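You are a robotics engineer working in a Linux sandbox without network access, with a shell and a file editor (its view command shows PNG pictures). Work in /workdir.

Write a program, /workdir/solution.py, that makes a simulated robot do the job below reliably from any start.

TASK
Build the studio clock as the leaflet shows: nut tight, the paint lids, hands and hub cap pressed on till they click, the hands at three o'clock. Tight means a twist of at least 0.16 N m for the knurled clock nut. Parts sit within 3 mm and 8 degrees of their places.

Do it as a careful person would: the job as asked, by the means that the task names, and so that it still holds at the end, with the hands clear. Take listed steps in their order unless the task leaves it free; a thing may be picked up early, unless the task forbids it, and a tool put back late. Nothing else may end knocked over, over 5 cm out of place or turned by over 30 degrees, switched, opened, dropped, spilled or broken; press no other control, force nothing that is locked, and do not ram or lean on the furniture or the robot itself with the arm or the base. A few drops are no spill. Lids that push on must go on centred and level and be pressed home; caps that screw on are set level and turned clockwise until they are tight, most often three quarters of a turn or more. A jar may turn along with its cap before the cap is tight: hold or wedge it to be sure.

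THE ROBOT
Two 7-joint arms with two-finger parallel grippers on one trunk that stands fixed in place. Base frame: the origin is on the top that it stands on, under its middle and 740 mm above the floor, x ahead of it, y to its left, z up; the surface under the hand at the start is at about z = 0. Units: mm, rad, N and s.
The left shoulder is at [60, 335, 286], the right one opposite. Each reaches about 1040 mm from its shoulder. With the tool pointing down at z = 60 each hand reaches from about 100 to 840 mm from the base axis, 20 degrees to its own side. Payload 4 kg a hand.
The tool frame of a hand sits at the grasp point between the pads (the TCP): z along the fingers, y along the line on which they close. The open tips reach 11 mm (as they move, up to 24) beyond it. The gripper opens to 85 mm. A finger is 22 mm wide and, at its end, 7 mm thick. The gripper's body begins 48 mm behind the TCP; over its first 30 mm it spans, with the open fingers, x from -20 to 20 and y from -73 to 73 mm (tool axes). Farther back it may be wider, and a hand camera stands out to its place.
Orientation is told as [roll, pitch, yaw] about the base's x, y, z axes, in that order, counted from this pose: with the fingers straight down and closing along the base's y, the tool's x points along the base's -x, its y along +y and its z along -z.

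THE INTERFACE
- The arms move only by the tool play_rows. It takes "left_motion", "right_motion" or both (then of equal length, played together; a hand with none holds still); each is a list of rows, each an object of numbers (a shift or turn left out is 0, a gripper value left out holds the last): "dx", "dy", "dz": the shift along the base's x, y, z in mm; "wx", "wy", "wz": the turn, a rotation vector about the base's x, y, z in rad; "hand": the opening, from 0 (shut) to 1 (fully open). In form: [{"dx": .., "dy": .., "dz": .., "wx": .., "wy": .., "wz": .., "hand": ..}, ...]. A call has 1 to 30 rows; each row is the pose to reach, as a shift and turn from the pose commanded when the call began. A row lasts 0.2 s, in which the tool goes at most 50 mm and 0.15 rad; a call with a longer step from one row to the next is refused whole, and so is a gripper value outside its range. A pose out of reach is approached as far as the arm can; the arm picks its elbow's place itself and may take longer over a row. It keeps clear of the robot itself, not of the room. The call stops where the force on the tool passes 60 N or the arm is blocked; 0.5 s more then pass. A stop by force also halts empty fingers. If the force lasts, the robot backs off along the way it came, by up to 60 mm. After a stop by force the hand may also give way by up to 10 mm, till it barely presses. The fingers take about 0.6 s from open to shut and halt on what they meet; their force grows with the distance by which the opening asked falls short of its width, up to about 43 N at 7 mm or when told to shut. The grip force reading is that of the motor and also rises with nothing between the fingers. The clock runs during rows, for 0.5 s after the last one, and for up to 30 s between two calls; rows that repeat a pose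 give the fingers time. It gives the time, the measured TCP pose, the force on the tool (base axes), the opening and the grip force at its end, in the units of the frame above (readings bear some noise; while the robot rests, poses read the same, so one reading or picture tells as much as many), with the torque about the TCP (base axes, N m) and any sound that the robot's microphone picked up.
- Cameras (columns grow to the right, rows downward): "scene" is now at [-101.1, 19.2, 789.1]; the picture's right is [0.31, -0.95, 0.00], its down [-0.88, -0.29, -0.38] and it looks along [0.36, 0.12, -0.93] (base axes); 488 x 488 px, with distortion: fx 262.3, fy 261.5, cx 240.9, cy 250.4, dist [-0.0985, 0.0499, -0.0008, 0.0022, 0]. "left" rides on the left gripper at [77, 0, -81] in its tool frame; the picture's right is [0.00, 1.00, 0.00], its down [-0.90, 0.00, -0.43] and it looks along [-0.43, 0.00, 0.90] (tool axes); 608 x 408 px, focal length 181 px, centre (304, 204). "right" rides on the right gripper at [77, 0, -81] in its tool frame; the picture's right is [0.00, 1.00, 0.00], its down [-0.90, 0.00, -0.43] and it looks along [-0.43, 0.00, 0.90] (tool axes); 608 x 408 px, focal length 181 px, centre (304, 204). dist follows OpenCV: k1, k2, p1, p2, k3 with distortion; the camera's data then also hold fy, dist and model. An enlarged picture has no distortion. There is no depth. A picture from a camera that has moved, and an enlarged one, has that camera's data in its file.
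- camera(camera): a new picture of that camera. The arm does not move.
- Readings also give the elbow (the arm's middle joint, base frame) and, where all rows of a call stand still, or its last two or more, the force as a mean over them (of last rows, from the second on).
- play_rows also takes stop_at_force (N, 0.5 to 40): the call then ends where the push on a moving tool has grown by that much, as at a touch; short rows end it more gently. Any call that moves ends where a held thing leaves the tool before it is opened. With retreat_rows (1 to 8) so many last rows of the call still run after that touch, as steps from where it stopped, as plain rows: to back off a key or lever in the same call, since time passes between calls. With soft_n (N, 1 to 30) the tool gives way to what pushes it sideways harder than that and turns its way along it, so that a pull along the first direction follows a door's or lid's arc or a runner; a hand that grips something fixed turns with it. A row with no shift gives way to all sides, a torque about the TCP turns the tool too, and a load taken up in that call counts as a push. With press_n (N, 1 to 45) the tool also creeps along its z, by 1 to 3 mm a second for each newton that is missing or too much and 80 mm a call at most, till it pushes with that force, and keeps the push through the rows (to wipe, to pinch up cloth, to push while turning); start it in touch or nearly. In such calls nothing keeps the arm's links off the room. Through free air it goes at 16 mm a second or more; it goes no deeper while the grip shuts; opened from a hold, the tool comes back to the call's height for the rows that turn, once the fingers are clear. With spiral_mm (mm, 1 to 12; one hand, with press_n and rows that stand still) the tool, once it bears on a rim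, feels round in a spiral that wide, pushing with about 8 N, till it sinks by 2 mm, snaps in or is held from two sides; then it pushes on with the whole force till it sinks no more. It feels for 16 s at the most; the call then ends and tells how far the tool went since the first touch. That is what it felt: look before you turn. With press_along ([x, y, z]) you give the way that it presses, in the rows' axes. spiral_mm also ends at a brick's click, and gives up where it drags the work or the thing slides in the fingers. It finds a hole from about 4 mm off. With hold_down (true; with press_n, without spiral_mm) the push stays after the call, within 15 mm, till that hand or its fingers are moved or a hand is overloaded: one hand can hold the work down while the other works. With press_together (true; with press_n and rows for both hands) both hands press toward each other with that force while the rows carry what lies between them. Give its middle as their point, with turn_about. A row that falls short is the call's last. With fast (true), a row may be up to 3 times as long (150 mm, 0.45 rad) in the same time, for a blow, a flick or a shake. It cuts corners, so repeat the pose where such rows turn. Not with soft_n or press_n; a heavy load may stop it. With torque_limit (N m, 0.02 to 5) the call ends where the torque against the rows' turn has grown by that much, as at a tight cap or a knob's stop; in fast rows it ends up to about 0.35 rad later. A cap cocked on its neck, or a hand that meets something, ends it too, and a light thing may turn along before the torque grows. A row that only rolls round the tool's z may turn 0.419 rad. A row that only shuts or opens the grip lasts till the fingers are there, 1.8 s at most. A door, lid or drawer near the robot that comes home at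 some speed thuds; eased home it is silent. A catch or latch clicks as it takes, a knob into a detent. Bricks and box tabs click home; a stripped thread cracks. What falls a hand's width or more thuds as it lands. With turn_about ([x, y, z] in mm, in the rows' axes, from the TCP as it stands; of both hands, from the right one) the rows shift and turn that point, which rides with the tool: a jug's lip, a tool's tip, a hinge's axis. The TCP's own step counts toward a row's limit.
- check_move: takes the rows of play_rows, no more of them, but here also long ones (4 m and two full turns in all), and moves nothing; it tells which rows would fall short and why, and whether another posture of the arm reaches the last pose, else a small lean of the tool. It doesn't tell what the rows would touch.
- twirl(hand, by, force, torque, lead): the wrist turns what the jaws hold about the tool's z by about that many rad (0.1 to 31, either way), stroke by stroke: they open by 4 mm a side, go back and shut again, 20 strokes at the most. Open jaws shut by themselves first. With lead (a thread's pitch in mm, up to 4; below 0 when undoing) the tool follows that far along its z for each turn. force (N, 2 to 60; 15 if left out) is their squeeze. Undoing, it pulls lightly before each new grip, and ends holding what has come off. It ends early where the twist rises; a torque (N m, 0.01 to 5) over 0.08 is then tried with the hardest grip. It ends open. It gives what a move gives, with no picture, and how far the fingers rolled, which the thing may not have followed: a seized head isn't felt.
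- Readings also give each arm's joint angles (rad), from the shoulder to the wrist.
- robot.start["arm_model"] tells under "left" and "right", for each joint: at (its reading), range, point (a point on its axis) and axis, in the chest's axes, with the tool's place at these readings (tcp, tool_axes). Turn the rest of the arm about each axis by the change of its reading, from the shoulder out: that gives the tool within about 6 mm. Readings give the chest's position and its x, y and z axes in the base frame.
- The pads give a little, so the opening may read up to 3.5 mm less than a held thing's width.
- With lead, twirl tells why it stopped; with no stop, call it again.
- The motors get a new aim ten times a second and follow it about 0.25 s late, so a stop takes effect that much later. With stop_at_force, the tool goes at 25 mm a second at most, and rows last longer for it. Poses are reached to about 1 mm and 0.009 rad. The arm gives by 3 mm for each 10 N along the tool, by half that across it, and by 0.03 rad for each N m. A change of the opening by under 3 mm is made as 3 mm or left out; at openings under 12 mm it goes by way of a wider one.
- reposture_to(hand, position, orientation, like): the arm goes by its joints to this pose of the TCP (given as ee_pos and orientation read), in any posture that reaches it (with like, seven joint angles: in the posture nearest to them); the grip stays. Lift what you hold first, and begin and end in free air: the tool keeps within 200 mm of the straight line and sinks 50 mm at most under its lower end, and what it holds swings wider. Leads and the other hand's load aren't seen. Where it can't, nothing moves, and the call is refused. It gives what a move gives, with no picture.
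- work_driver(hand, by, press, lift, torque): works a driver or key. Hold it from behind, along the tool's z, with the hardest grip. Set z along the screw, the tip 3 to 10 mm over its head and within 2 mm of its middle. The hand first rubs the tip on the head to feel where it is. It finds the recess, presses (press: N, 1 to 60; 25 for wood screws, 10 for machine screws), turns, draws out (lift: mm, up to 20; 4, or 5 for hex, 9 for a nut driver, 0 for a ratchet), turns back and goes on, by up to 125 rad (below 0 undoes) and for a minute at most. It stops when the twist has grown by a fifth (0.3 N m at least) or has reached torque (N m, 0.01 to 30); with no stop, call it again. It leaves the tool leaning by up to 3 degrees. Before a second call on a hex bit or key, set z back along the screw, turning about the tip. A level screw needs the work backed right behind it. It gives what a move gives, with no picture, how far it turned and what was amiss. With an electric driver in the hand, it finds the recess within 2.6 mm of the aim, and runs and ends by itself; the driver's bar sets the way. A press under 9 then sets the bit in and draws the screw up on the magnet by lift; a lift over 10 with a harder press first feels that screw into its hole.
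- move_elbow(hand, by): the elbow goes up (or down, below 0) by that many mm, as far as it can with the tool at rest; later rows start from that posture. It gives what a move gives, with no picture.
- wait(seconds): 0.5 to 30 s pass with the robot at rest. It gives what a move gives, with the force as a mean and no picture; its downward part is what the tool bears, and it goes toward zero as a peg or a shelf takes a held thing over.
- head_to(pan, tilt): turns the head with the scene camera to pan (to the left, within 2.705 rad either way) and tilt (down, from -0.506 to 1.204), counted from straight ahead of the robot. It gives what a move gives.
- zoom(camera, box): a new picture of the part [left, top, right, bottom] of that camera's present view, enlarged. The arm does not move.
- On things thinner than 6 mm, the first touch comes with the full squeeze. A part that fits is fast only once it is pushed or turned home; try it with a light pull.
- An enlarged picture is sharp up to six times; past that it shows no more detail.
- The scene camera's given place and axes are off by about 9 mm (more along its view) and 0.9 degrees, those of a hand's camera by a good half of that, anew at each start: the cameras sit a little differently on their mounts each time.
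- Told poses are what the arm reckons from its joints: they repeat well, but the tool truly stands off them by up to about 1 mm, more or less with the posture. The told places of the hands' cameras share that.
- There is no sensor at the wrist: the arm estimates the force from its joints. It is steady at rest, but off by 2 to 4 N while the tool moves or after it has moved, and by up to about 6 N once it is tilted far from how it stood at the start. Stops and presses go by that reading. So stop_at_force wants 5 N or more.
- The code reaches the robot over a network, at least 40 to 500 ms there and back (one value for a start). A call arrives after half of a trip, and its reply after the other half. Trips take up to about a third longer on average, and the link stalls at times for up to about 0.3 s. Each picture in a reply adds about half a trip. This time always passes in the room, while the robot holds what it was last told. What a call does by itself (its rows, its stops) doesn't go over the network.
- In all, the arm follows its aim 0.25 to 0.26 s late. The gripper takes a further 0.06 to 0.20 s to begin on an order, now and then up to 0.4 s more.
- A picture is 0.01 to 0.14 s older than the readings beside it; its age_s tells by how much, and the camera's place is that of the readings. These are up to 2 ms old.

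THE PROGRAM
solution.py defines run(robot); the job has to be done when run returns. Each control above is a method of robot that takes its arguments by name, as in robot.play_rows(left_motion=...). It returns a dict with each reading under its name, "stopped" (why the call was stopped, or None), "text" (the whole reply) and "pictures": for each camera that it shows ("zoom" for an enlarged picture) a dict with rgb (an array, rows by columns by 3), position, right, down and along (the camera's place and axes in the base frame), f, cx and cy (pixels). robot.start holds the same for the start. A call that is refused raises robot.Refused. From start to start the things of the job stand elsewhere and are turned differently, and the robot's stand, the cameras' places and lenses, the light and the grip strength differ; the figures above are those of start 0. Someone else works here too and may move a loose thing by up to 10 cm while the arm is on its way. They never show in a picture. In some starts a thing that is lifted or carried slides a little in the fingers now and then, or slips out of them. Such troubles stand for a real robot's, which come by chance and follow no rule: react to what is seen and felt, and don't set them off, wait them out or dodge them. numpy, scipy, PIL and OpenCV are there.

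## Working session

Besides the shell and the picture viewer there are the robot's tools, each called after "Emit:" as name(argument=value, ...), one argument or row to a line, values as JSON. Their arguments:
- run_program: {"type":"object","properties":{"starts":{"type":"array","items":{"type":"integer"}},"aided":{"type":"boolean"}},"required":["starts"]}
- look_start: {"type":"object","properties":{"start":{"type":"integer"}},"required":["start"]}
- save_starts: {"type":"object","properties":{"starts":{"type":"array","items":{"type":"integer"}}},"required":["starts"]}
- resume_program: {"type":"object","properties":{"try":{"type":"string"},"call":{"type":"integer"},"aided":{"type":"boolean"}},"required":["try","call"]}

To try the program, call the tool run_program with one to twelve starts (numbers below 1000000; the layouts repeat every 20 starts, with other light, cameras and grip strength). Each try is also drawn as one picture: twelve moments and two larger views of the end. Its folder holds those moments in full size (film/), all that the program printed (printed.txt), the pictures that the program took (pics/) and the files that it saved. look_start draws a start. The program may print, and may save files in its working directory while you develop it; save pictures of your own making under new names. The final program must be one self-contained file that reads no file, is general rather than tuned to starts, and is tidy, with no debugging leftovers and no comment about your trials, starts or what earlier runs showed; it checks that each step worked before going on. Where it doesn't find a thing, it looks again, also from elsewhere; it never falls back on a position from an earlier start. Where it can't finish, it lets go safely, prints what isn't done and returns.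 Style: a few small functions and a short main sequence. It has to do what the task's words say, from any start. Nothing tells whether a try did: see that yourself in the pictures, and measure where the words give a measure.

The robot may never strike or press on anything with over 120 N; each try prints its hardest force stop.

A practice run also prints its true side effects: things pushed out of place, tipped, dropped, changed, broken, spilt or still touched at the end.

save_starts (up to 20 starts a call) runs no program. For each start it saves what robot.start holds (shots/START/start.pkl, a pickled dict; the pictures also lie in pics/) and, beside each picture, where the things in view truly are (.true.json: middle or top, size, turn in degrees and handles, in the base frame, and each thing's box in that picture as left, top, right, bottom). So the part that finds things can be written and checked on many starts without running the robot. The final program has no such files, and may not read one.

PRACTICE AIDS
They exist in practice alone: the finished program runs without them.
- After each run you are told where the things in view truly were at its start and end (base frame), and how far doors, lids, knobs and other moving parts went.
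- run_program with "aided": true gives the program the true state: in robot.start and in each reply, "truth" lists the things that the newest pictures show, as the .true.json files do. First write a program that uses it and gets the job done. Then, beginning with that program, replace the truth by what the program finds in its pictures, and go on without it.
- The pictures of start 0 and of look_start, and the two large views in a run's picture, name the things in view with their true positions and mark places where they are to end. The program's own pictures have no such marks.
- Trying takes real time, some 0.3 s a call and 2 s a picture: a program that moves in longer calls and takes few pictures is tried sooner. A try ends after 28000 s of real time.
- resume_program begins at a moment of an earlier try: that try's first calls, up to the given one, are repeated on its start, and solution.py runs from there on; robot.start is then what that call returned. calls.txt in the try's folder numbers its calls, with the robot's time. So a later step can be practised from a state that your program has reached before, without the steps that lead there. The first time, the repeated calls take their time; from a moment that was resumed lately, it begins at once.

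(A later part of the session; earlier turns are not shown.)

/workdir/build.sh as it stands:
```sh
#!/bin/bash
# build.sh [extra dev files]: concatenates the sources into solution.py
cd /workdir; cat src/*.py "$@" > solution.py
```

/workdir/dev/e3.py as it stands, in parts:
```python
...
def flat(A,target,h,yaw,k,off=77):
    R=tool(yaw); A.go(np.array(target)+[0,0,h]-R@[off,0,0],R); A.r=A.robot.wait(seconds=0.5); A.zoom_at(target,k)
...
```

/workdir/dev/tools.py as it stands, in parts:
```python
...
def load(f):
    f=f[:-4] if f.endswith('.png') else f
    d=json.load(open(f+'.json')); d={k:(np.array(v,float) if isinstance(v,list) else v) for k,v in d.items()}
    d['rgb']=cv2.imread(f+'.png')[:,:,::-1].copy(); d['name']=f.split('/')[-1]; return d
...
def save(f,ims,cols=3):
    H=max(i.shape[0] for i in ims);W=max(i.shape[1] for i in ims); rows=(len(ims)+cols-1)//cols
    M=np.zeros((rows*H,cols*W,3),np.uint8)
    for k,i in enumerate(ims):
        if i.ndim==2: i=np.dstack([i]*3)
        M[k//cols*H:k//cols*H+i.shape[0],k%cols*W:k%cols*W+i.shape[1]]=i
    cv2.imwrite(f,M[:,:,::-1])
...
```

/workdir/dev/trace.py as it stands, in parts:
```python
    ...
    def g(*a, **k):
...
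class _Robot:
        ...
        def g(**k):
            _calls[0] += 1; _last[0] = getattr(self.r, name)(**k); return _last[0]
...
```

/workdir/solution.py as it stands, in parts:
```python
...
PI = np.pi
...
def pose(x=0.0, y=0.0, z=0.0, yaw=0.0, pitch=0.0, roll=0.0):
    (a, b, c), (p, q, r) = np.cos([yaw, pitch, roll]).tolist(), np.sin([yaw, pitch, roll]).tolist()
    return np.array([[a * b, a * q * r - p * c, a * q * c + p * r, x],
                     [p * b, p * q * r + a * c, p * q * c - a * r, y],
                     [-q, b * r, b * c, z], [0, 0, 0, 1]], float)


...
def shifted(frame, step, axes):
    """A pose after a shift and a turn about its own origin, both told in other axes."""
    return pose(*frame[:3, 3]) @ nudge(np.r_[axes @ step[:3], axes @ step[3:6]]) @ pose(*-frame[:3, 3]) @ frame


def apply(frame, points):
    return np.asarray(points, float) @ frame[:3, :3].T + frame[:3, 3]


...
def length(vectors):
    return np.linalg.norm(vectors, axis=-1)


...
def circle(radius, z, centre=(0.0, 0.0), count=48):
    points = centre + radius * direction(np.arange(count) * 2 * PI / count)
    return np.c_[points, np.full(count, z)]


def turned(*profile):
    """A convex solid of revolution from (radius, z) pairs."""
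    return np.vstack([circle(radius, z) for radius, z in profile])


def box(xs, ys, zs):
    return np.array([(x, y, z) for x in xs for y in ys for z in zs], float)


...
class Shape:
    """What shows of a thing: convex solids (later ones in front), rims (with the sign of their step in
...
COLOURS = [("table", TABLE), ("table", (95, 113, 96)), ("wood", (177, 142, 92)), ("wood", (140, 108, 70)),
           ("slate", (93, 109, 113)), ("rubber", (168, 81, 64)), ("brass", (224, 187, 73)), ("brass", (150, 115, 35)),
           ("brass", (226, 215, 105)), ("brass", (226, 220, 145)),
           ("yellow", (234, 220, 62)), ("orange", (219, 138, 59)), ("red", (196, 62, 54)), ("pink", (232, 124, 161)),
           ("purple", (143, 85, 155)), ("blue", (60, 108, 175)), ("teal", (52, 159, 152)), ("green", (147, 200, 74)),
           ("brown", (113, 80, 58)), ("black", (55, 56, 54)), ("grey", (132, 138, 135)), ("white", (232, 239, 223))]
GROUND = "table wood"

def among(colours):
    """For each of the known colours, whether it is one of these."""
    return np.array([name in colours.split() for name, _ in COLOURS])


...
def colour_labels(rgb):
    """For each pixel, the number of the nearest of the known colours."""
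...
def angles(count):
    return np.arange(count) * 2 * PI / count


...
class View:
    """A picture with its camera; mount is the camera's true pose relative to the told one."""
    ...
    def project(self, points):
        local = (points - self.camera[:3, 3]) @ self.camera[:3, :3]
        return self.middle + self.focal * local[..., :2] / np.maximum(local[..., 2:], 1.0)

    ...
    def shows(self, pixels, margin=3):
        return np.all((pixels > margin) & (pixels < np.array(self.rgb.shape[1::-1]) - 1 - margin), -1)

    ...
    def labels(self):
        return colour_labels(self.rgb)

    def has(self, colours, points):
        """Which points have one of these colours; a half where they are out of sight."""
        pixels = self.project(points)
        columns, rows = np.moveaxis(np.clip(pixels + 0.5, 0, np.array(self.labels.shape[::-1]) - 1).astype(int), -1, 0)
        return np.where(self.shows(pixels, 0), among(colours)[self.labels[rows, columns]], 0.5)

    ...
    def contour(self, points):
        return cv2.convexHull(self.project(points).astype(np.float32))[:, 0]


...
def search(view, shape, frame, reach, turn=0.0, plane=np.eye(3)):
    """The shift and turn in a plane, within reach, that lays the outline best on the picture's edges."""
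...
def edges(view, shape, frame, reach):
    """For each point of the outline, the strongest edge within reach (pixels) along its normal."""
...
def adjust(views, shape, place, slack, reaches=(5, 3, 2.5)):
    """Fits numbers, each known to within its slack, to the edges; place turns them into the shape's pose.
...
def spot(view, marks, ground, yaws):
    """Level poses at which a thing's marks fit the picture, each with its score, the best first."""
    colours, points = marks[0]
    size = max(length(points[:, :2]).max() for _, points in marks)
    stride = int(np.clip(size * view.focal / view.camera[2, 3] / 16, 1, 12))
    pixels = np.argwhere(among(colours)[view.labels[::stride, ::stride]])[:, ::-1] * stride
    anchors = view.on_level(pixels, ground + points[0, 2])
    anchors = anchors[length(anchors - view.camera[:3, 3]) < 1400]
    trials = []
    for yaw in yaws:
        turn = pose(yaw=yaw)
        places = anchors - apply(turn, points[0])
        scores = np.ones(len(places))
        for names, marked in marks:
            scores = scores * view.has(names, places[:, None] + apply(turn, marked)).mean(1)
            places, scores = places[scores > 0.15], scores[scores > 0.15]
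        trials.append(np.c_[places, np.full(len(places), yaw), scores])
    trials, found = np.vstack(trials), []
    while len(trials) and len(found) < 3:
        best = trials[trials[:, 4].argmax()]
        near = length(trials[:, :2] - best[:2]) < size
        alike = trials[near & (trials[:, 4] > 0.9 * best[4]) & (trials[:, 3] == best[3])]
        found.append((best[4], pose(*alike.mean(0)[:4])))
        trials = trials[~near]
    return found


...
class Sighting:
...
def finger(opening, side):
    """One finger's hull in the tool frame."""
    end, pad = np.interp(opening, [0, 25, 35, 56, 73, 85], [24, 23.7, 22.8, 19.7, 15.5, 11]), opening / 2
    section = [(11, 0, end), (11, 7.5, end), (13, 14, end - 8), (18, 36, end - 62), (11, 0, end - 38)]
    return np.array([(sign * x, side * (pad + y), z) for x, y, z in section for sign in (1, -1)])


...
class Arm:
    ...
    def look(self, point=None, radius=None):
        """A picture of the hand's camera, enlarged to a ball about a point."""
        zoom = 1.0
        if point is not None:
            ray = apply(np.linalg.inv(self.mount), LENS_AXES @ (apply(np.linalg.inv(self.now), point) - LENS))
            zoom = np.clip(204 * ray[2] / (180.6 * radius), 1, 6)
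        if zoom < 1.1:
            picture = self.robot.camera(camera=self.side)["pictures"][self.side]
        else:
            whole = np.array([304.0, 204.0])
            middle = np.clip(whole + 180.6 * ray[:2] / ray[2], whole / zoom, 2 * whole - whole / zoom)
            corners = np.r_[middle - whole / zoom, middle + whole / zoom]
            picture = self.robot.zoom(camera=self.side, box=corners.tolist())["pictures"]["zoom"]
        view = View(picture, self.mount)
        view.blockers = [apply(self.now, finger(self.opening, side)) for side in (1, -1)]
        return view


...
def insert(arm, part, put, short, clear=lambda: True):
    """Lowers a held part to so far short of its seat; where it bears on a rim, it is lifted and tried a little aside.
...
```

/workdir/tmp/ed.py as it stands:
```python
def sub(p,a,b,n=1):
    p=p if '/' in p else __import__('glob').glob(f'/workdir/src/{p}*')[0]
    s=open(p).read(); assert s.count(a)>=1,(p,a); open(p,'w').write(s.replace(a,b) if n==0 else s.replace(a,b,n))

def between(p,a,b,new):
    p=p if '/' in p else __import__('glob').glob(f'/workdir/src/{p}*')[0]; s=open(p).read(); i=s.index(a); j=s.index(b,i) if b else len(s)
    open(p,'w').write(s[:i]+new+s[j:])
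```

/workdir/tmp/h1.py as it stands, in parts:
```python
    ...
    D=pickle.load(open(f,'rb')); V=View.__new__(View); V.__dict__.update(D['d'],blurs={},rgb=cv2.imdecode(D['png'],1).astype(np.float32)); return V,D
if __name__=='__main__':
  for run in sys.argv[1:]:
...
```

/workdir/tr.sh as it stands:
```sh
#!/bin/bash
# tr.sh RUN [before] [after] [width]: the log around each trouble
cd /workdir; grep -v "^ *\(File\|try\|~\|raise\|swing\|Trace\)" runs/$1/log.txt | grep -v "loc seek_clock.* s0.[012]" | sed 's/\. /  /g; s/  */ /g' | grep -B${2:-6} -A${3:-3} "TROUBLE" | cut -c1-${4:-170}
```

```bash
cd /workdir && ./tr.sh 047_start41 8 2 150 | tail -60; ls runs/047_start41 | head -5; ls runs/047_start41/pics | tail -8
```

```text
 recover gasket #108 t254
 grip 36 -> [229.43 -40.8 11.57 -3.19 -0 ] F[-1 0.4 0.7] o36.3 
--
 choose 0.0 right [ 371.34 -226.14 9.12 -2.09 0 ] [160.82 200.79 33.44 -1.85 0 ] spare None
 take black lid #595 t1074
 loc measure v133 s0.80 [ 371.99 -226 -0.59 0 0 ] d [ 0.65 0.15 -0.71] 0.0
 crossing [ 371.55 -226.27 -1.44]
 lower -0.2 [ 371.66 -226.54 7.55 -2.1 0.01] F[-0.3 1.1 1.4] o35.7 
 grip 0 -> [ 371.76 -226.44 7.75 -2.1 0.01] F[-0.2 1 1.7] o23.7 
 hover right black lid #600 t1083
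 move stopped in row [ 329.92 -182.09 90.07 -2.04 -0 ] F[-0.8 2.1 2.9] o0.0 heard: thud | stopped in row 7 (right hand): the held thing left the tool 
 !! TROUBLE the right arm was stopped: stopped in row 7 (right hand): the held thing left the tool; the commanded pose is now the measured one
 recover black lid #601 t1085
 look_for black lid #602 t1086
--
 survey #613 t1117
 survey hour 0.92[371 -50.] minute 0.91[421 -26.] brown 0.87[ 185 -275.] black 0.78[ 352 -287.] hub 0.68[ 515 -119.] wall 720.0
 bring black lid #635 t1151
 choose 0.1 right [ 352.09 -286.78 8.39 -1.57 0 ] [160.77 200.94 33.11 -1.85 0 ] spare None
 refind True 0.67 [ 353.73 -286.65 0.13 0 0 ]
 choose 0.1 right [ 353.73 -286.65 9.13 -1.57 0 ] [160.77 200.94 33.11 -1.85 0 ] spare None
 take black lid #641 t1164
 loc measure v138 s0.30 [ 354.42 -287 1.64 0 0 ] d [ 0.69 -0.35 1.51] 0.0
 !! TROUBLE the black lid is not where it was
 recover black lid #643 t1168
 grip 35 -> [ 353.45 -286.23 41.17 -1.58 0 ] F[0.2 1.9 2.7] o34.8 
 bring black lid #645 t1170
 choose 0.1 right [ 353.73 -286.65 9.13 -1.57 0 ] [160.77 200.94 33.11 -1.85 0 ] spare None
 refind True 0.67 [ 353.94 -286.61 0.23 0 0 ]
 choose 0.1 right [ 353.94 -286.61 9.23 -1.57 0 ] [160.77 200.94 33.11 -1.85 0 ] spare None
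 take black lid #649 t1173
 loc measure v139 s0.30 [ 354.43 -287.83 0.74 0 0 ] d [ 0.49 -1.22 0.51] 0.0
 !! TROUBLE the black lid is not where it was
 recover black lid #651 t1176
 grip 35 -> [ 354.45 -286.03 41.47 -1.57 0 ] F[-0.3 1.5 2.4] o35.1 
 bring black lid #653 t1179
 choose 0.1 right [ 353.94 -286.61 9.23 -1.57 0 ] [160.77 200.94 33.11 -1.85 0 ] spare None
 refind True 0.67 [ 353.87 -286.55 0.39 0 0 ]
 choose 0.1 right [ 353.87 -286.55 9.39 -1.57 0 ] [160.77 200.94 33.11 -1.85 0 ] spare None
 take black lid #657 t1182
 loc measure v140 s0.33 [ 354.31 -287.5 0.94 0 0 ] d [ 0.45 -0.95 0.55] 0.0
 !! TROUBLE the black lid is not where it was
 recover black lid #659 t1185
 grip 35 -> [ 354.05 -286.63 41.37 -1.57 0 ] F[-0.6 2.2 3.6] o34.8 
 bring black lid #661 t1188
 choose 0.1 right [ 353.87 -286.55 9.39 -1.57 0 ] [160.77 200.94 33.11 -1.85 0 ] spare None
 refind True 0.66 [ 353.72 -286.26 -0.14 0 0 ]
 choose 0.1 right [ 353.72 -286.26 8.86 -1.57 0 ] [160.77 200.94 33.11 -1.85 0 ] spare None
 take black lid #665 t1190
 loc measure v141 s0.36 [ 354.4 -287.55 1.38 0 0 ] d [ 0.68 -1.28 1.52] 0.0
 !! TROUBLE the black lid is not where it was
 recover black lid #667 t1194
 grip 36 -> [ 353.75 -286.03 40.77 -1.57 0 ] F[-1.1 1 2.1] o35.7 
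 bring black lid #669 t1196
 choose 0.1 right [ 353.72 -286.26 8.86 -1.57 0 ] [160.77 200.94 33.11 -1.85 0 ] spare None
 refind True 0.68 [ 353.51 -286.28 -0.96 0 0 ]
 choose 0.1 right [ 353.51 -286.28 8.04 -1.57 0 ] [160.77 200.94 33.11 -1.85 0 ] spare None
 take black lid #673 t1199
 loc measure v142 s0.34 [ 354.27 -287.88 0.44 0 0 ] d [ 0.76 -1.6 1.4 ] 0.0
 !! TROUBLE the black lid is not where it was
calls.txt
film
film.png
hold122.pkl
hold169.pkl
718_zoom.json
718_zoom.png
721_zoom.json
721_zoom.png
726_zoom.json
726_zoom.png
729_zoom.json
729_zoom.png
```

```bash
cd /workdir && for r in 41 57 59; do echo == $r; grep -n "loc measure" runs/047_start$r/log.txt | tail -3 | cut -c1-120; ls runs/047_start$r/pics | tail -4; done; cat tmp/mont.py; cat runs/047_start41/pics/729_zoom.json
```

```text
== 41
545:    loc measure v140 s0.33 [ 354.31 -287.5  0.94 0.  0. ] d [ 0.45 -0.95 0.55] 0.0
554:    loc measure v141 s0.36 [ 354.4 -287.55 1.38 0.  0. ] d [ 0.68 -1.28 1.52] 0.0
563:    loc measure v142 s0.34 [ 354.27 -287.88 0.44 0.  0. ] d [ 0.76 -1.6 1.4 ] 0.0
726_zoom.json
726_zoom.png
729_zoom.json
729_zoom.png
== 57
532:    loc measure v126 s0.28 [ 293.7 -243.4  3.89 0.  0. ] d [0.75 1.49 2.05] 0.0
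541:    loc measure v127 s0.25 [ 295.1 -245.98 -0.31 0.  0. ] d [ 1.13 -0.81 -1.21] 0.0
550:    loc measure v128 s0.23 [ 295.45 -246.03 -0.49 0.  0. ] d [ 2.31 -1.06 -3.01] 0.0
731_zoom.json
731_zoom.png
734_zoom.json
734_zoom.png
== 59
305:    loc measure v75 s0.24 [270.88 -69.78 -0.67 0.  0. ] d [-1.73 -1.17 -0.33] 0.0
314:    loc measure v76 s0.23 [271.62 -69.93 -0.92 0.  0. ] d [-1.05 -1.37 -0.27] 0.0
323:    loc measure v77 s0.20 [271.62 -69.3 0.67 0.  0. ] d [-0.97 -0.62 0.1 ] 0.0
486_zoom.json
486_zoom.png
489_zoom.json
489_zoom.png
import sys, cv2, numpy as np
# usage: mont.py out cols scale files...
out,cols,sc=sys.argv[1],int(sys.argv[2]),float(sys.argv[3])
import os
if os.path.exists(out): os.remove(out)
ims=[]
for f in sys.argv[4:]:
    im=cv2.imread(f)
    im=cv2.resize(im,None,fx=sc,fy=sc,interpolation=cv2.INTER_CUBIC if sc>1 else cv2.INTER_AREA)
    cv2.putText(im,f.split('/')[-1][:-4],(3,14),0,0.45,(0,0,255),1)
    ims.append(im)
H=max(i.shape[0] for i in ims);W=max(i.shape[1] for i in ims)
rows=(len(ims)+cols-1)//cols
M=np.zeros((rows*H,cols*W,3),np.uint8)
for k,i in enumerate(ims):
    M[k//cols*H:k//cols*H+i.shape[0],k%cols*W:k%cols*W+i.shape[1]]=i
cv2.imwrite(out,M)
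{"position": [353.5, -209.2, 144.7], "right": [1.0, -0.0022, -0.0007], "down": [-0.0017, -0.9037, 0.4281], "along": [-0.0016, -0.4281, -0.9037], "f": 1083.6, "cx": 314.5, "cy": 101.4, "age_s": 0.018}
```

```bash
cd /workdir && python3 tmp/mont.py tmp/m.png 3 0.8 runs/047_start41/pics/726_zoom.png runs/047_start57/pics/731_zoom.png runs/047_start59/pics/486_zoom.png runs/047_start41/pics/729_zoom.png runs/047_start57/pics/734_zoom.png runs/047_start59/pics/489_zoom.png
```

```text
(no output)
```

View /workdir/tmp/m.png

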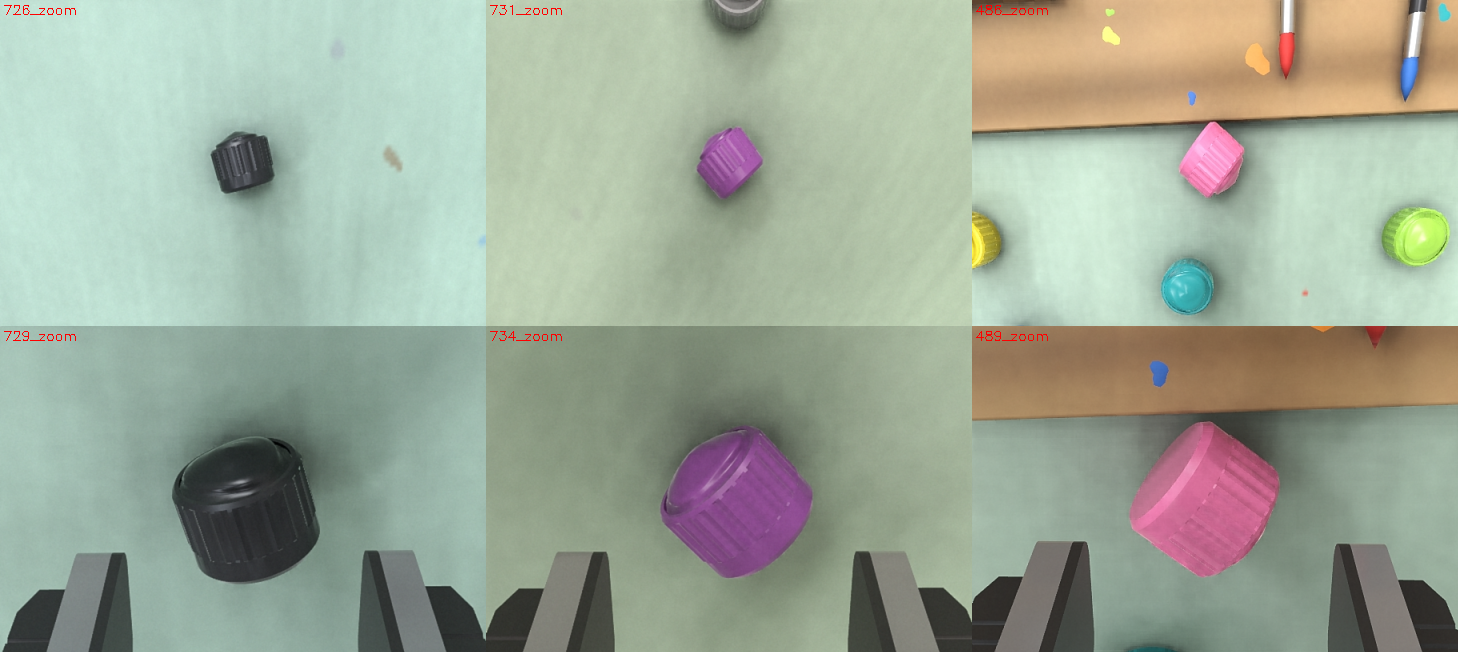

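```bash
cd /workdir && cat dev/data.py; ls runs/032_start5 runs/032_start5/pics | head -60 | tr '\n' ' '; ls runs | grep -E "start(5|18|25|38|45)$"; grep -h "crossing" runs/047*/log.txt | python3 -c "
import sys,re,numpy as np
z=np.array([float(re.findall(r'[-\d.]+',l)[-1]) for l in sys.stdin]); g=np.array([0,8,16,29.5]); d=z-g[np.abs(z[:,None]-g).argmin(1)]
print(len(d), np.percentile(d,[0,1,5,25,50,75,95,99,100]).round(2))"; grep -h "loc measure" runs/047*/log.txt | grep -o " s[01]\.[0-9]*" | sort | awk '{printf "%s", $1}' | fold -w 200 | head -3
```

```text
import sys; sys.path.insert(0,'/workdir/dev')
from tools import *
import pickle
np.set_printoptions(precision=2,suppress=True,linewidth=170)
IDS=list(range(20))+[21]
def rundir(n): return f'/workdir/runs/033_start{n}' if os.path.exists(f'/workdir/runs/033_start{n}') else f'/workdir/runs/032_start{n}'
def pics(n):
    """survey stations [(side, wide, tiles)], calibration views {side: [..]}, start pictures"""
    D=[load(f) for f in sorted(glob.glob(rundir(n)+'/pics/*.png'))]
    start={d['name'][4:]:d for d in D[:3]}; st=[]; cal=[]
    for d in D[3:]:
        if d['position'][2]>700: continue
        if d['position'][2]<250: cal.append(d)
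        elif 'zoom' not in d['name']: st.append((d['name'][4:],d,[]))
        else: st[-1][2].append(d)
    return st,{'left':cal[:5],'right':cal[5:]},start
def truth0(n):
    T={t['name']:t for t in json.load(open(rundir(n)+'/truth.json')).values()}
    for f in glob.glob(f'/workdir/shots/{n%20}/pics/*.true.json'):
        for t in json.load(open(f))['things']: T[t['name']]=t
    return T
runs/032_start5: calls.txt film film.png log.txt pics printed.txt solution.py truth.json  runs/032_start5/pics: 000_left.json 000_left.png 000_right.json 000_right.png 000_scene.json 000_scene.png 007_left.json 007_left.png 008_zoom.json 008_zoom.png 009_zoom.json 009_zoom.png 010_zoom.json 010_zoom.png 012_zoom.json 012_zoom.png 014_left.json 014_left.png 015_zoom.json 015_zoom.png 016_zoom.json 016_zoom.png 017_zoom.json 017_zoom.png 018_zoom.json 018_zoom.png 022_right.json 022_right.png 023_zoom.json 023_zoom.png 024_zoom.json 024_zoom.png 025_zoom.json 025_zoom.png 026_zoom.json 026_zoom.png 029_zoom.json 029_zoom.png 034_zoom.json 034_zoom.png 037_zoom.json 037_zoom.png 039_zoom.json 039_zoom.png 042_zoom.json 042_zoom.png 044_zoom.json 044_zoom.png 053_zoom.json 032_start5
033_start18
183 [-5.98 -5.69 -2.52 -1.25 -0.83 -0.53  0.01  0.32  0.8 ]
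s0.00s0.00s0.00s0.08s0.20s0.20s0.22s0.23s0.23s0.24s0.25s0.26s0.27s0.28s0.28s0.30s0.30s0.33s0.34s0.36s0.46s0.47s0.48s0.49s0.49s0.49s0.50s0.56s0.57s0.58s0.59s0.61s0.62s0.62s0.62s0.63s0.63s0.64s0.64s0.65
s0.67s0.68s0.69s0.69s0.69s0.69s0.70s0.70s0.71s0.71s0.71s0.71s0.72s0.72s0.72s0.72s0.72s0.72s0.73s0.73s0.73s0.73s0.73s0.73s0.73s0.74s0.74s0.74s0.74s0.74s0.74s0.74s0.74s0.75s0.75s0.75s0.75s0.75s0.75s0.75
s0.75s0.75s0.76s0.76s0.76s0.76s0.76s0.77s0.77s0.77s0.77s0.78s0.78s0.78s0.78s0.78s0.78s0.78s0.78s0.78s0.78s0.78s0.78s0.79s0.79s0.79s0.79s0.79s0.80s0.80s0.80s0.80s0.80s0.80s0.80s0.80s0.80s0.81s0.81s0.81
```

```bash
cd /workdir && python3 tmp/mont.py tmp/m.png 3 0.75 runs/032_start5/pics/0{08,09,10,12,15,16,17,18,23}_zoom.png
```

```text
(no output)
```

View /workdir/tmp/m.png

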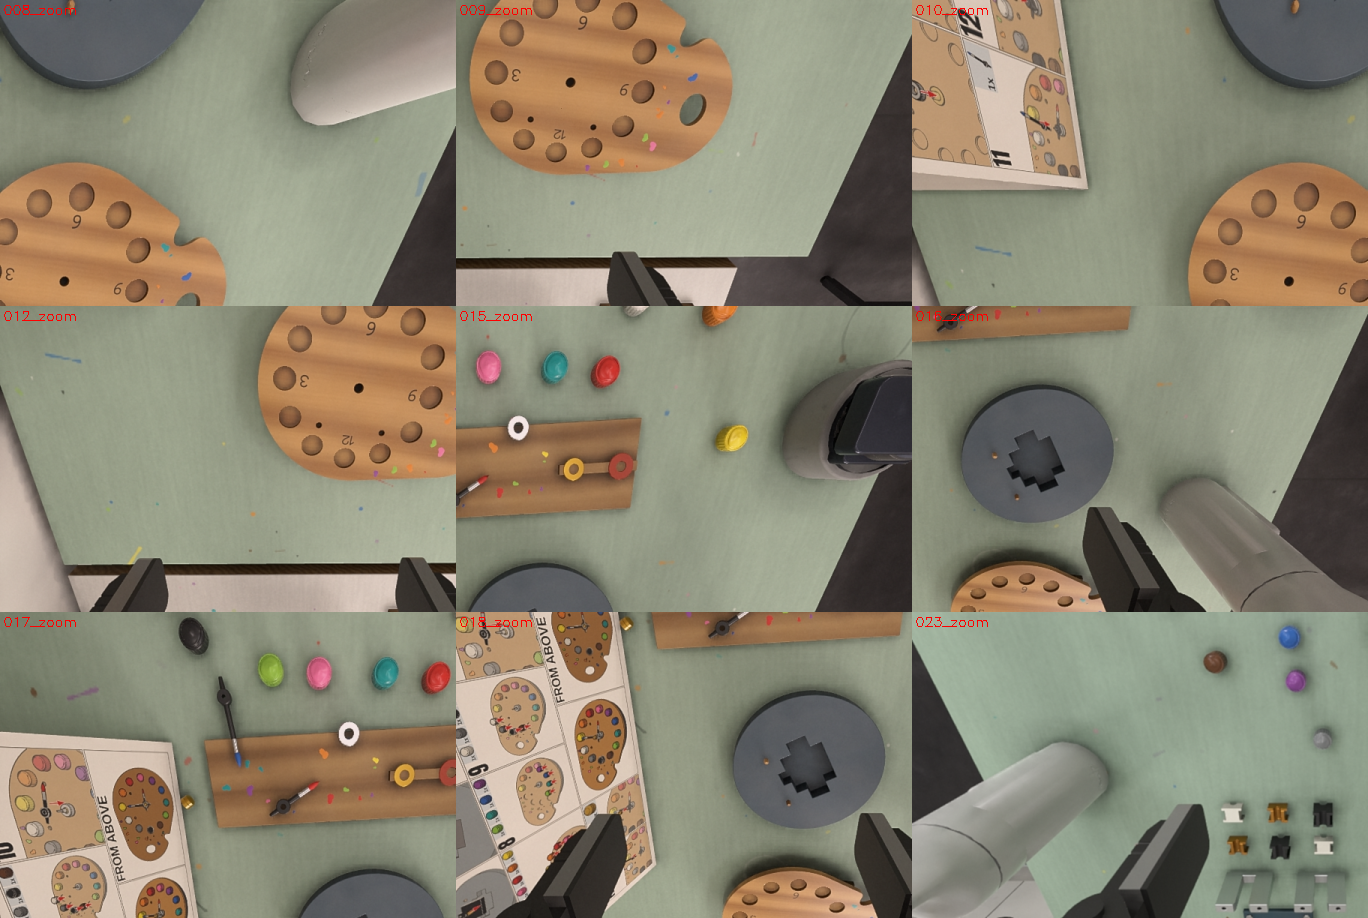

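```bash
cd /workdir && grep -n -B8 -A4 "v057" runs/047_start56/log.txt | sed 's/\. /  /g; s/  */ /g' | cut -c1-150; grep -n -B7 -A3 "v016" runs/047_start47/log.txt | sed 's/\. /  /g; s/  */ /g' | cut -c1-150;  python3 tmp/mont.py tmp/m.png 2 1 runs/047_start56/v057.jpg runs/047_start47/v016.jpg
```

```text
(no output)
```

View /workdir/tmp/m.png

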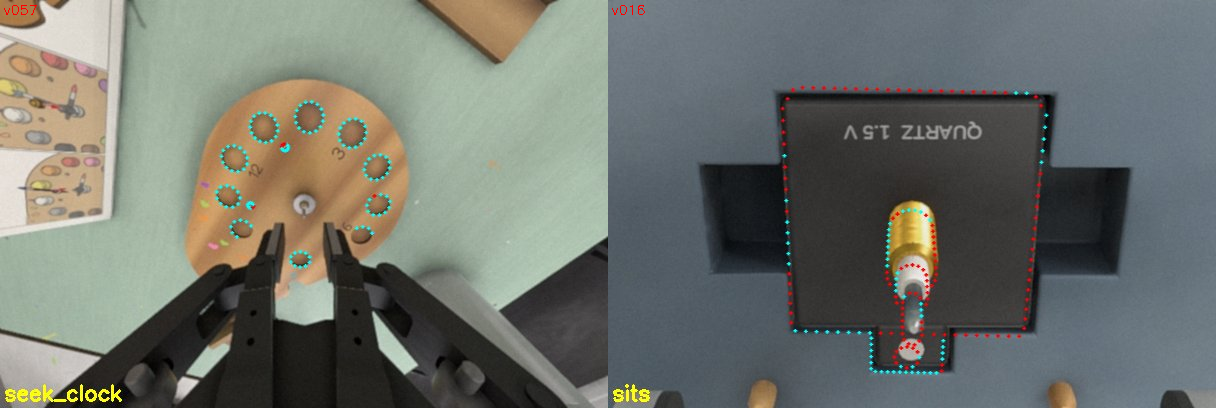

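```bash
cd /workdir && ./tr.sh 047_start57 5 2 190 | head -42; echo ======; ./tr.sh 047_start59 4 2 190 | head -9; echo =====; ./tr.sh 047_start41 6 1 190 | head -9; echo ====;  ./tr.sh 047_start46 5 4 190 | head -11
```

```text
 crossing [ 500.2 -113.83 -1.16]
 lower 0.6 [ 499.79 -113.11 -0.52 -0.97 0 ] F[-0.3 -0.2 0.8] o69.1 
 grip 0 -> [ 500.13 -112.99 -0.72 -0.97 0 ] F[-0.3 -0.3 0.8] o55.9 
 hover right movement #65 t158
 move stopped in row [ 475.43 -113.39 90.68 -0.97 0 ] F[0.7 0.1 0.1] o0.0 stopped in row 4 (right hand): the held thing left the tool q[-0 0.74 -0.78 1.69 0.61 0.97 1.17]
 !! TROUBLE the right arm was stopped: stopped in row 4 (right hand): the held thing left the tool; the commanded pose is now the measured one
 recover movement #66 t159
 look_for movement #67 t160
--
 move fell short [359.6 284.51 10.22 -3.48 0.02] F[ 1.9 -3.3 2.3] o55.9 q[ 1.11 1.17 -0.05 0.75 0.07 1.22 -1.48]
 move fell short [359.6 284.54 10.35 -3.47 0.01] F[ 2.3 -5.6 5 ] o55.9 q[ 1.11 1.17 -0.05 0.74 0.06 1.23 -1.48]
 lower 2.1 [359.6 284.54 10.35 -3.47 0.01] F[ 2.3 -5.6 5 ] o55.9 
 move fell short [354.98 285.65 11 -3.48 0 ] F[ 1.3 -1.8 -0.5] o55.9 q[ 1.1 1.17 -0.06 0.74 0.05 1.23 -1.48]
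 move fell short [355.19 286.16 15.06 -3.47 -0 ] F[-2 -2.3 -0.4] o55.9 q[ 1.1 1.17 -0.06 0.73 0.05 1.25 -1.47]
 !! TROUBLE the right arm was stopped: fell short
 recover movement #128 t281
 set_down right movement #128 t281
--
 reaches NO right hand would fall short: row 10, 11, 12, 13 (row 10: joint 7 at its end (1 is at the shoulder); short by 17.0 mm and 1.449 rad; another posture of the arm reaches the last po
 reaches NO right hand would fall short: row 10, 11, 12, 13 (row 10: joint 7 at its end (1 is at the shoulder); short by 17.0 mm and 1.431 rad; another posture of the arm reaches the last po
 reaches NO right hand would fall short: row 8, 9, 10, 11, 12, 13 (row 8: joint 6, 7 at its end (1 is at the shoulder); short by 0.0 mm and 0.297 rad; another posture of the arm reaches the 
 reaches NO right hand would fall short: row 8, 9, 10, 11, 12, 13 (row 8: joint 6, 7 at its end (1 is at the shoulder); short by 1.0 mm and 0.192 rad; another posture of the arm reaches the 
 choose 3.5 left [ 507.86 -116.46 0.28 2.17 0 ] [355.66 285.45 4.45 -0.34 0 ] spare None
 !! TROUBLE the movement does not stay in its place
 recover movement #175 t396
 bring movement #176 t398
--
 crossing [ 322.58 -257.05 -1.22]
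 lower -0.7 [ 322.46 -256.82 7.08 1.84 -0 ] F[-0.1 -0.4 -3.3] o34.8 
 grip 0 -> [ 322.36 -256.92 7.38 1.84 -0 ] F[-0.1 -0.3 -3.1] o23.6 
 hover left purple lid #606 t1112
 move stopped in row [ 323.06 -254.92 89.58 1.84 -0 ] F[ 1.2 1 -2 ] o0.0 stopped in row 5 (left hand): the held thing left the tool q[ 1 0.99 -0.37 0.93 0.31 1.26 0 ]
 !! TROUBLE the left arm was stopped: stopped in row 5 (left hand): the held thing left the tool; the commanded pose is now the measured one
 recover purple lid #607 t1114
 look_for purple lid #608 t1115
--
 choose 0.1 right [ 293.83 -245.43 9.09 -1.57 0 ] [399.87 220.93 33.49 -2.01 0 ] spare None
 refind True 0.67 [ 294.27 -245.49 1.32 0 0 ]
 choose 0.1 right [ 294.27 -245.49 10.32 -1.05 0 ] [399.87 220.93 33.49 -2.01 0 ] spare None
 take purple lid #645 t1181
 loc measure v124 s0.27 [ 295.16 -246.01 0.13 0 0 ] d [ 0.9 -0.52 -1.2 ] 0.0
 !! TROUBLE the purple lid is not where it was
======
 move fell short [266 209.23 9.89 -0.87 0.01] F[-1.5 1.1 7.1] o56.0 q[ 0.96 0.97 -0.46 1.34 0.47 0.93 0.74]
 lower 2.2 [266 209.23 9.89 -0.87 0.01] F[-1.5 1.1 7.1] o56.0 
 move fell short [267.77 207.14 10.22 -0.87 -0.01] F[-1.5 1.6 0.8] o56.0 q[ 0.97 0.97 -0.46 1.32 0.47 0.96 0.74]
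 move fell short [269.37 207.54 14.02 -0.88 -0.01] F[-0.1 -0.2 -1.2] o56.0 q[ 0.97 0.97 -0.46 1.32 0.46 0.96 0.74]
 !! TROUBLE the right arm was stopped: fell short
 recover movement #88 t197
 set_down right movement #88 t197
--
 lower 0.4 [303.22 -91.56 8.08 1.04 -0 ] F[-1.5 -0.8 -0.7] o34.9 
=====
 choose 0.1 right [229.32 -40.33 13.05 -3.19 0 ] [227.47 161.26 15.3 -1.49 0 ] spare None
 take gasket #103 t245
 loc measure v30 s0.57 [229.05 -40.54 15.45 -2.53 0 ] d [-0.27 -0.21 -2.1 ] 0.0
 crossing [229.31 -40.44 15.86]
 lower 0.1 [229.23 -41.04 11.47 -3.19 -0 ] F[-1.3 1 1.2] o41.7 
 grip 22 -> [229.33 -40.94 11.87 -3.19 -0 ] F[-1.3 1 1.8] o19.5 
 !! TROUBLE the gasket is not between the fingers
 recover gasket #108 t254
--
====
 crossing [170.92 6.38 16.01]
 lower -0.2 [171.18 6.96 11.35 -0.06 0.01] F[ 0.6 -0.4 -0.5] o41.2 
 grip 22 -> [171.33 6.95 11.77 -0.06 0 ] F[ 1.1 -0.6 -1 ] o21.2 
 hover right gasket #87 t194
 move stopped in row [170.47 6.91 71.25 -0.06 0.01] F[-0.4 -0.3 -0.1] o21.2 stopped in row 2 (right hand): the held thing left the tool q[ 0.56 0.69 -0.99 2.08 0.8 0.82 1.03]
 !! TROUBLE the right arm was stopped: stopped in row 2 (right hand): the held thing left the tool; the commanded pose is now the measured one
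 recover gasket #88 t195
 set_down right gasket #88 t195
 lower 6.4 [171.38 7.26 18.15 -0.06 0.01] F[ 1.1 -0.6 0.2] o21.2 stopped in row 3 (right hand): touch
 grip 36 -> [171.35 7.26 18.13 -0.06 0.01] F[ 0.9 -0.1 -0.8] o36.4 
--
```

```bash
cd /workdir && grep -B14 "TROUBLE.*fell short" runs/047_start59/log.txt | sed 's/\. /  /g; s/  */ /g' | cut -c1-150 | head -12;  grep -B13 "TROUBLE.*fell short" runs/047_start57/log.txt | sed 's/\. /  /g; s/  */ /g' | cut -c1-150 | head -9; for r in runs/047_start4{1,3,6,8,9} runs/047_start5{0,1,3,6}; do grep -A3 "insert.*movement" $r/log.txt | grep "lower" | head -1 | sed 's/\. /  /g; s/  */ /g' | cut -c1-110; done
```

```text
 move fell short [266.37 209.59 10.58 -0.87 -0 ] F[-1.2 1.8 0.9] o56.0 q[ 0.97 0.97 -0.46 1.32 0.47 0.95 0.74]
 move fell short [269.04 209.13 10.4 -0.88 0 ] F[-1.7 -2 4.3] o56.0 q[ 0.97 0.97 -0.46 1.32 0.47 0.95 0.74]
 move fell short [269 209.2 9.9 -0.87 0.01] F[-0.6 -3.4 7.5] o56.0 q[ 0.96 0.97 -0.46 1.33 0.47 0.94 0.75]
 lower 2.2 [269 209.2 9.9 -0.87 0.01] F[-0.6 -3.4 7.5] o56.0 
 move fell short [268.28 209.11 10.55 -0.88 -0.01] F[ 2.4 -0.7 0.1] o56.0 q[ 0.97 0.98 -0.46 1.32 0.47 0.96 0.74]
 move fell short [265.82 210.19 10.45 -0.88 0.01] F[ 2.8 -3.7 4 ] o56.0 q[ 0.97 0.97 -0.46 1.33 0.47 0.94 0.74]
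 move fell short [265.79 210.3 10.2 -0.88 0.01] F[ 2.2 -4.2 7.9] o56.0 q[ 0.96 0.98 -0.46 1.32 0.46 0.94 0.74]
 lower 2.5 [265.79 210.3 10.2 -0.88 0.01] F[ 2.2 -4.2 7.9] o56.0 
 move fell short [265.94 210.23 10.6 -0.88 0 ] F[ 1.7 -2.1 2.7] o56.0 q[ 0.97 0.97 -0.46 1.33 0.47 0.95 0.74]
 move fell short [266.05 209.5 10.02 -0.87 0.01] F[-0.8 1.3 4.3] o56.0 q[ 0.96 0.97 -0.46 1.33 0.47 0.94 0.75]
 move fell short [266 209.23 9.89 -0.87 0.01] F[-1.5 1.1 7.1] o56.0 q[ 0.96 0.97 -0.46 1.34 0.47 0.93 0.74]
 lower 2.2 [266 209.23 9.89 -0.87 0.01] F[-1.5 1.1 7.1] o56.0 
 move fell short [359.12 284.69 10.65 -3.47 0.01] F[ 0 -2.3 6.3] o55.9 q[ 1.11 1.17 -0.05 0.74 0.07 1.23 -1.48]
 lower 2.4 [359.12 284.69 10.65 -3.47 0.01] F[ 0 -2.3 6.3] o55.9 
 move fell short [358.89 284.34 10.72 -3.48 0.01] F[ 2.1 -0.1 1.8] o55.9 q[ 1.1 1.17 -0.06 0.75 0.06 1.22 -1.48]
 move fell short [358.27 284.7 10.86 -3.48 0 ] F[-1.2 -2.1 4 ] o55.9 q[ 1.1 1.18 -0.06 0.73 0.06 1.24 -1.48]
 move fell short [358.29 284.78 10.6 -3.48 0.01] F[-3.2 -3.5 7.6] o55.9 q[ 1.1 1.17 -0.05 0.74 0.06 1.23 -1.48]
 lower 2.4 [358.29 284.78 10.6 -3.48 0.01] F[-3.2 -3.5 7.6] o55.9 
 move fell short [358.29 284.81 11.08 -3.48 -0 ] F[-3.2 0 1.2] o55.9 q[ 1.1 1.17 -0.06 0.75 0.06 1.22 -1.47]
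 move fell short [360.49 284.09 15.55 -3.47 0.01] F[-0.1 -0.3 -1.5] o55.9 q[ 1.1 1.17 -0.05 0.73 0.06 1.24 -1.47]
 move fell short [359.6 284.51 10.22 -3.48 0.02] F[ 1.9 -3.3 2.3] o55.9 q[ 1.11 1.17 -0.05 0.75 0.07 1.22 -1.48]
 lower 0.0 [228.49 161.01 7.92 -1.75 0.06] F[-1.2 0.9 2.3] o56.1 
 lower 0.2 [300.79 399.11 4.38 1.13 -0 ] F[ 0.9 0.3 -1.2] o56.0 
 lower -0.1 [240.41 214.8 3.95 -1.37 0.01] F[-0.6 -0.5 -0.3] o56.0 
 lower 0.1 [243.84 162.72 4.3 -1.1 0 ] F[ 0.4 1.5 -3.2] o55.9 
 lower 0.1 [323.25 220.53 4.98 -1.96 -0 ] F[1.3 1.9 0.1] o55.9 
 lower 0.3 [267.29 305.74 4.05 0.14 0.01] F[-0.4 1.8 0.3] o56.0 
 lower 0.4 [298.85 218.19 4.7 1.4 0 ] F[ 1.2 -1.9 -0.2] o56.0 
 lower -0.1 [250.03 640.62 4.35 3.69 0.01] F[ 0.3 -0.4 -1 ] o56.0 
 lower -0.3 [319.57 274.51 4.06 -1.93 -0 ] F[0.2 0.7 0.1] o56.0 
```

```bash
cd /workdir && for r in 59 57; do grep -B9 -A4 "insert.*movement" runs/047_start$r/log.txt | sed 's/\. /  /g; s/  */ /g' | cut -c1-130 | head -14; echo; done
```

```text
 take movement #59 t149
 loc measure v11 s0.84 [ 425.94 -140.43 -0.07 -102.93 0 ] d [ 0.58 0.83 -0.05] -0.0
 crossing [ 425.51 -140.8 -0.77]
 lower -0.3 [ 425.57 -140.22 -1.02 -3.37 0 ] F[-0.2 -0.4 0 ] o69.1 
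 grip 0 -> [ 425.67 -140.12 -0.82 -3.37 0 ] F[-0.3 -0.4 0 ] o56.0 
 hover right movement #64 t160
 loc check_hold v12 s0.36 [265.76 212.86 76.03 40.13 0.35] d [-1.72 2.87 -0 ] 0.6
 held v13 s0.60 [-0.07 0.49 3.87] [ 0 -0.04 0.01]
 loc sight_clock v14 s0.99 [267.35 209.74 -0.13 39.56 0.02] d [ 0.03 -0.49 -0.13] -0.0
 insert right movement #68 t168
 move fell short [266.34 209.46 9.97 -0.87 0.01] F[-1.5 -0.2 4.6] o56.0 q[ 0.96 0.97 -0.47 1.33 0.46 0.94 0.75]
 move fell short [266.27 209.55 10.25 -0.87 0.01] F[-1.7 -2.2 8.9] o56.0 q[ 0.96 0.98 -0.46 1.32 0.46 0.95 0.74]
 lower 2.6 [266.27 209.55 10.25 -0.87 0.01] F[-1.7 -2.2 8.9] o56.0 
 move fell short [266.37 209.59 10.58 -0.87 -0 ] F[-1.2 1.8 0.9] o56.0 q[ 0.97 0.97 -0.46 1.32 0.47 0.95 0.74]

 take movement #103 t238
 loc measure v18 s0.86 [ 505.63 -116.53 -0.3 34.45 0 ] d [-0.29 0.31 -0.6 ] -0.0
 crossing [ 505.89 -116.85 -1.09]
 lower -0.1 [ 505.72 -116.37 -1.23 -0.97 0 ] F[0.4 0.2 0.2] o69.1 
 grip 0 -> [ 505.82 -116.37 -0.93 -0.97 0 ] F[0.4 0.1 0.2] o55.9 
 hover right movement #108 t248
 loc check_hold v19 s0.33 [ 361.87 282.93 76.11 -104.71 0.23] d [ 3.2 -1.21 0 ] 5.1
 held v20 s0.62 [-0.11 -0.34 4.07] [ 0.01 -0.02 0 ]
 loc sight_clock v21 s1.00 [ 358.24 285.01 0.05 -109.23 0.1 ] d [ 0.17 0.43 -0.06] 0.6
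 insert right movement #112 t256
 move fell short [359.04 284.77 10.79 -3.48 0.01] F[ 0 -1.5 3.4] o55.9 q[ 1.1 1.17 -0.05 0.74 0.06 1.22 -1.48]
 move fell short [359.12 284.69 10.65 -3.47 0.01] F[ 0 -2.3 6.3] o55.9 q[ 1.11 1.17 -0.05 0.74 0.07 1.23 -1.48]
 lower 2.4 [359.12 284.69 10.65 -3.47 0.01] F[ 0 -2.3 6.3] o55.9 
 move fell short [358.89 284.34 10.72 -3.48 0.01] F[ 2.1 -0.1 1.8] o55.9 q[ 1.1 1.17 -0.06 0.75 0.06 1.22 -1.48]
```

```bash
cd /workdir
python3 - <<'E'
import sys; sys.path.insert(0,'/workdir/tmp')
from ed import *
sub('17','''    """For each of the known colours, whether it is one of these."""
    return np.array([name in colours.split() for name, _ in COLOURS])''','''    """For each of the known colours, whether it is one of these; a half for what is out of sight."""
    return np.array([name in colours.split() for name, _ in COLOURS] + [0.5])''')
sub('17','GROUND = "table wood"','GROUND, UNSEEN = "table wood", len(COLOURS)')
sub('20','''        return colour_labels(self.rgb)
''','''        labels = colour_labels(self.rgb).astype(np.uint8)
        for solid in self.blockers:
            cv2.fillConvexPoly(labels, self.contour(solid).astype(np.int32), UNSEEN)
        return labels
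''')
sub('20','return np.where(self.shows(pixels, 0), among(colours)[self.labels[rows, columns]], 0.5)','return among(colours)[np.where(self.shows(pixels, 0), self.labels[rows, columns], UNSEEN)]')
sub('20','np.argwhere(among(colours)[view.labels[::stride, ::stride]])','np.argwhere(among(colours)[view.labels[::stride, ::stride]] == 1)')
sub('30','view.blockers = [apply(self.now, finger(self.opening, side)) for side in (1, -1)]','view.blockers = [apply(self.now, solid) for solid in (PALM, finger(self.opening, 1), finger(self.opening, -1))]')
sub('30','POSTS = ','PALM = box((-20, 20), (-45, 45), (-32, -72))\nPOSTS = ')
E
./build.sh && cat > tmp/l1.py <<'E'
import sys, json, pickle, glob, PIL.Image
sys.path.insert(0,'/workdir')
import importlib, solution as S
from solution import *
np.set_printoptions(precision=2,suppress=True,linewidth=170)
def view(run,n,side):
    f=glob.glob(f'/workdir/runs/{run}/pics/{n:03d}_*.png')[0]; d=json.load(open(f[:-4]+'.json')); d['rgb']=np.array(PIL.Image.open(f).convert('RGB'))
    st=max(glob.glob(f'/workdir/runs/{run}/state*.pkl'),key=lambda s:int(s.split('state')[-1][:-4]))
    return View(d,pickle.load(open(st,'rb'))['arms'][side]['mount'])
def draw(view,shape,frame,half=110,k=2):
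    im=np.clip(view.rgb,0,255).astype(np.uint8).copy(); c=view.project(apply(frame,shape.points).mean(0)).astype(int)
    im=cv2.resize(np.pad(im,((half,half),(half,half),(0,0)))[c[1]:c[1]+2*half,c[0]:c[0]+2*half],(440,440),interpolation=cv2.INTER_CUBIC); k=220/half
    pts,n,pix,found=edges(view,shape,frame,2.5); p=view.project(apply(frame,pts))
    for q,e,f in zip(p,pix,found):
        u=(q-c+half+.5)*k-.5; cv2.circle(im,(int(u[0]*16),int(u[1]*16)),24,(0,255,255) if f and length(q-e)<1.3 else (255,0,0),-1,cv2.LINE_AA,4)
    return im
CASES=[('047_start41',726,729,1,(353.5,-286.3)),('047_start57',731,734,1,(294.3,-245.5)),('047_start59',486,489,None,(272.5,-68.7))]
if __name__=='__main__':
    import subprocess
    print(subprocess.getoutput('grep choose runs/047_start59/log.txt | tail -1'))
    ims=[]
    shape=Shape([turned((10.4,0),(11.6,1.2),(11.8,3),(11.8,15.8),(11.2,17),(7,19.7),(3.5,20.7))],[(circle(10.35,17),0)])
    for run,a,b,side,p in CASES:
        side=1 if side is None else side
        V=[view(run,a,side),view(run,b,side)]; res=[]
        for h in angles(12):
            g=pose(*p,11.8,h)@pose(pitch=PI/2)@pose(z=-9)
            g=search(V[0],shape,g,5,0.26)
            n,s=adjust(V,shape,lambda n:shifted(g,n,np.eye(3)),np.array([3,3,3,.1,.1,.1]),(8,5,3,2.5))
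            res.append((s,shifted(g,n,np.eye(3))))
        print([round(r[0],2) for r in res]); f=max(res,key=lambda r:r[0])[1]; print(f[:3,3],f[:3,2])
        ims.append(np.vstack([draw(V[0],shape,f,55),draw(V[1],shape,f)]))
    PIL.Image.fromarray(np.hstack(ims)).save('tmp/m.png')
E
export OMP_NUM_THREADS=1; time python3 tmp/l1.py
```

```text
   choose 0.0 right [272.6 -68.67 9.57 -1.57 0. ] [234.84 137.61 33.6 -1.54 0. ] spare None
[np.float64(0.24), np.float64(0.29), np.float64(0.29), np.float64(0.61), np.float64(0.62), np.float64(0.27), np.float64(0.24), np.float64(0.33), np.float64(0.26), np.float64(0.46), np.float64(0.45), np.float64(0.22)]
[ 356.24 -295.07   11.04] [-0.26  0.97 -0.01]
[np.float64(0.44), np.float64(0.21), np.float64(0.26), np.float64(0.29), np.float64(0.28), np.float64(0.6), np.float64(0.62), np.float64(0.25), np.float64(0.24), np.float64(0.26), np.float64(0.22), np.float64(0.46)]
[ 302.68 -248.17   11.24] [-0.94  0.34  0.01]
[np.float64(0.21), np.float64(0.27), np.float64(0.29), np.float64(0.19), np.float64(0.51), np.float64(0.59), np.float64(0.21), np.float64(0.24), np.float64(0.25), np.float64(0.27), np.float64(0.51), np.float64(0.49)]
[277.54 -72.71  13.62] [-0.77  0.64 -0.  ]
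real	0m3.479s
user	0m3.303s
sys	0m0.068s
```

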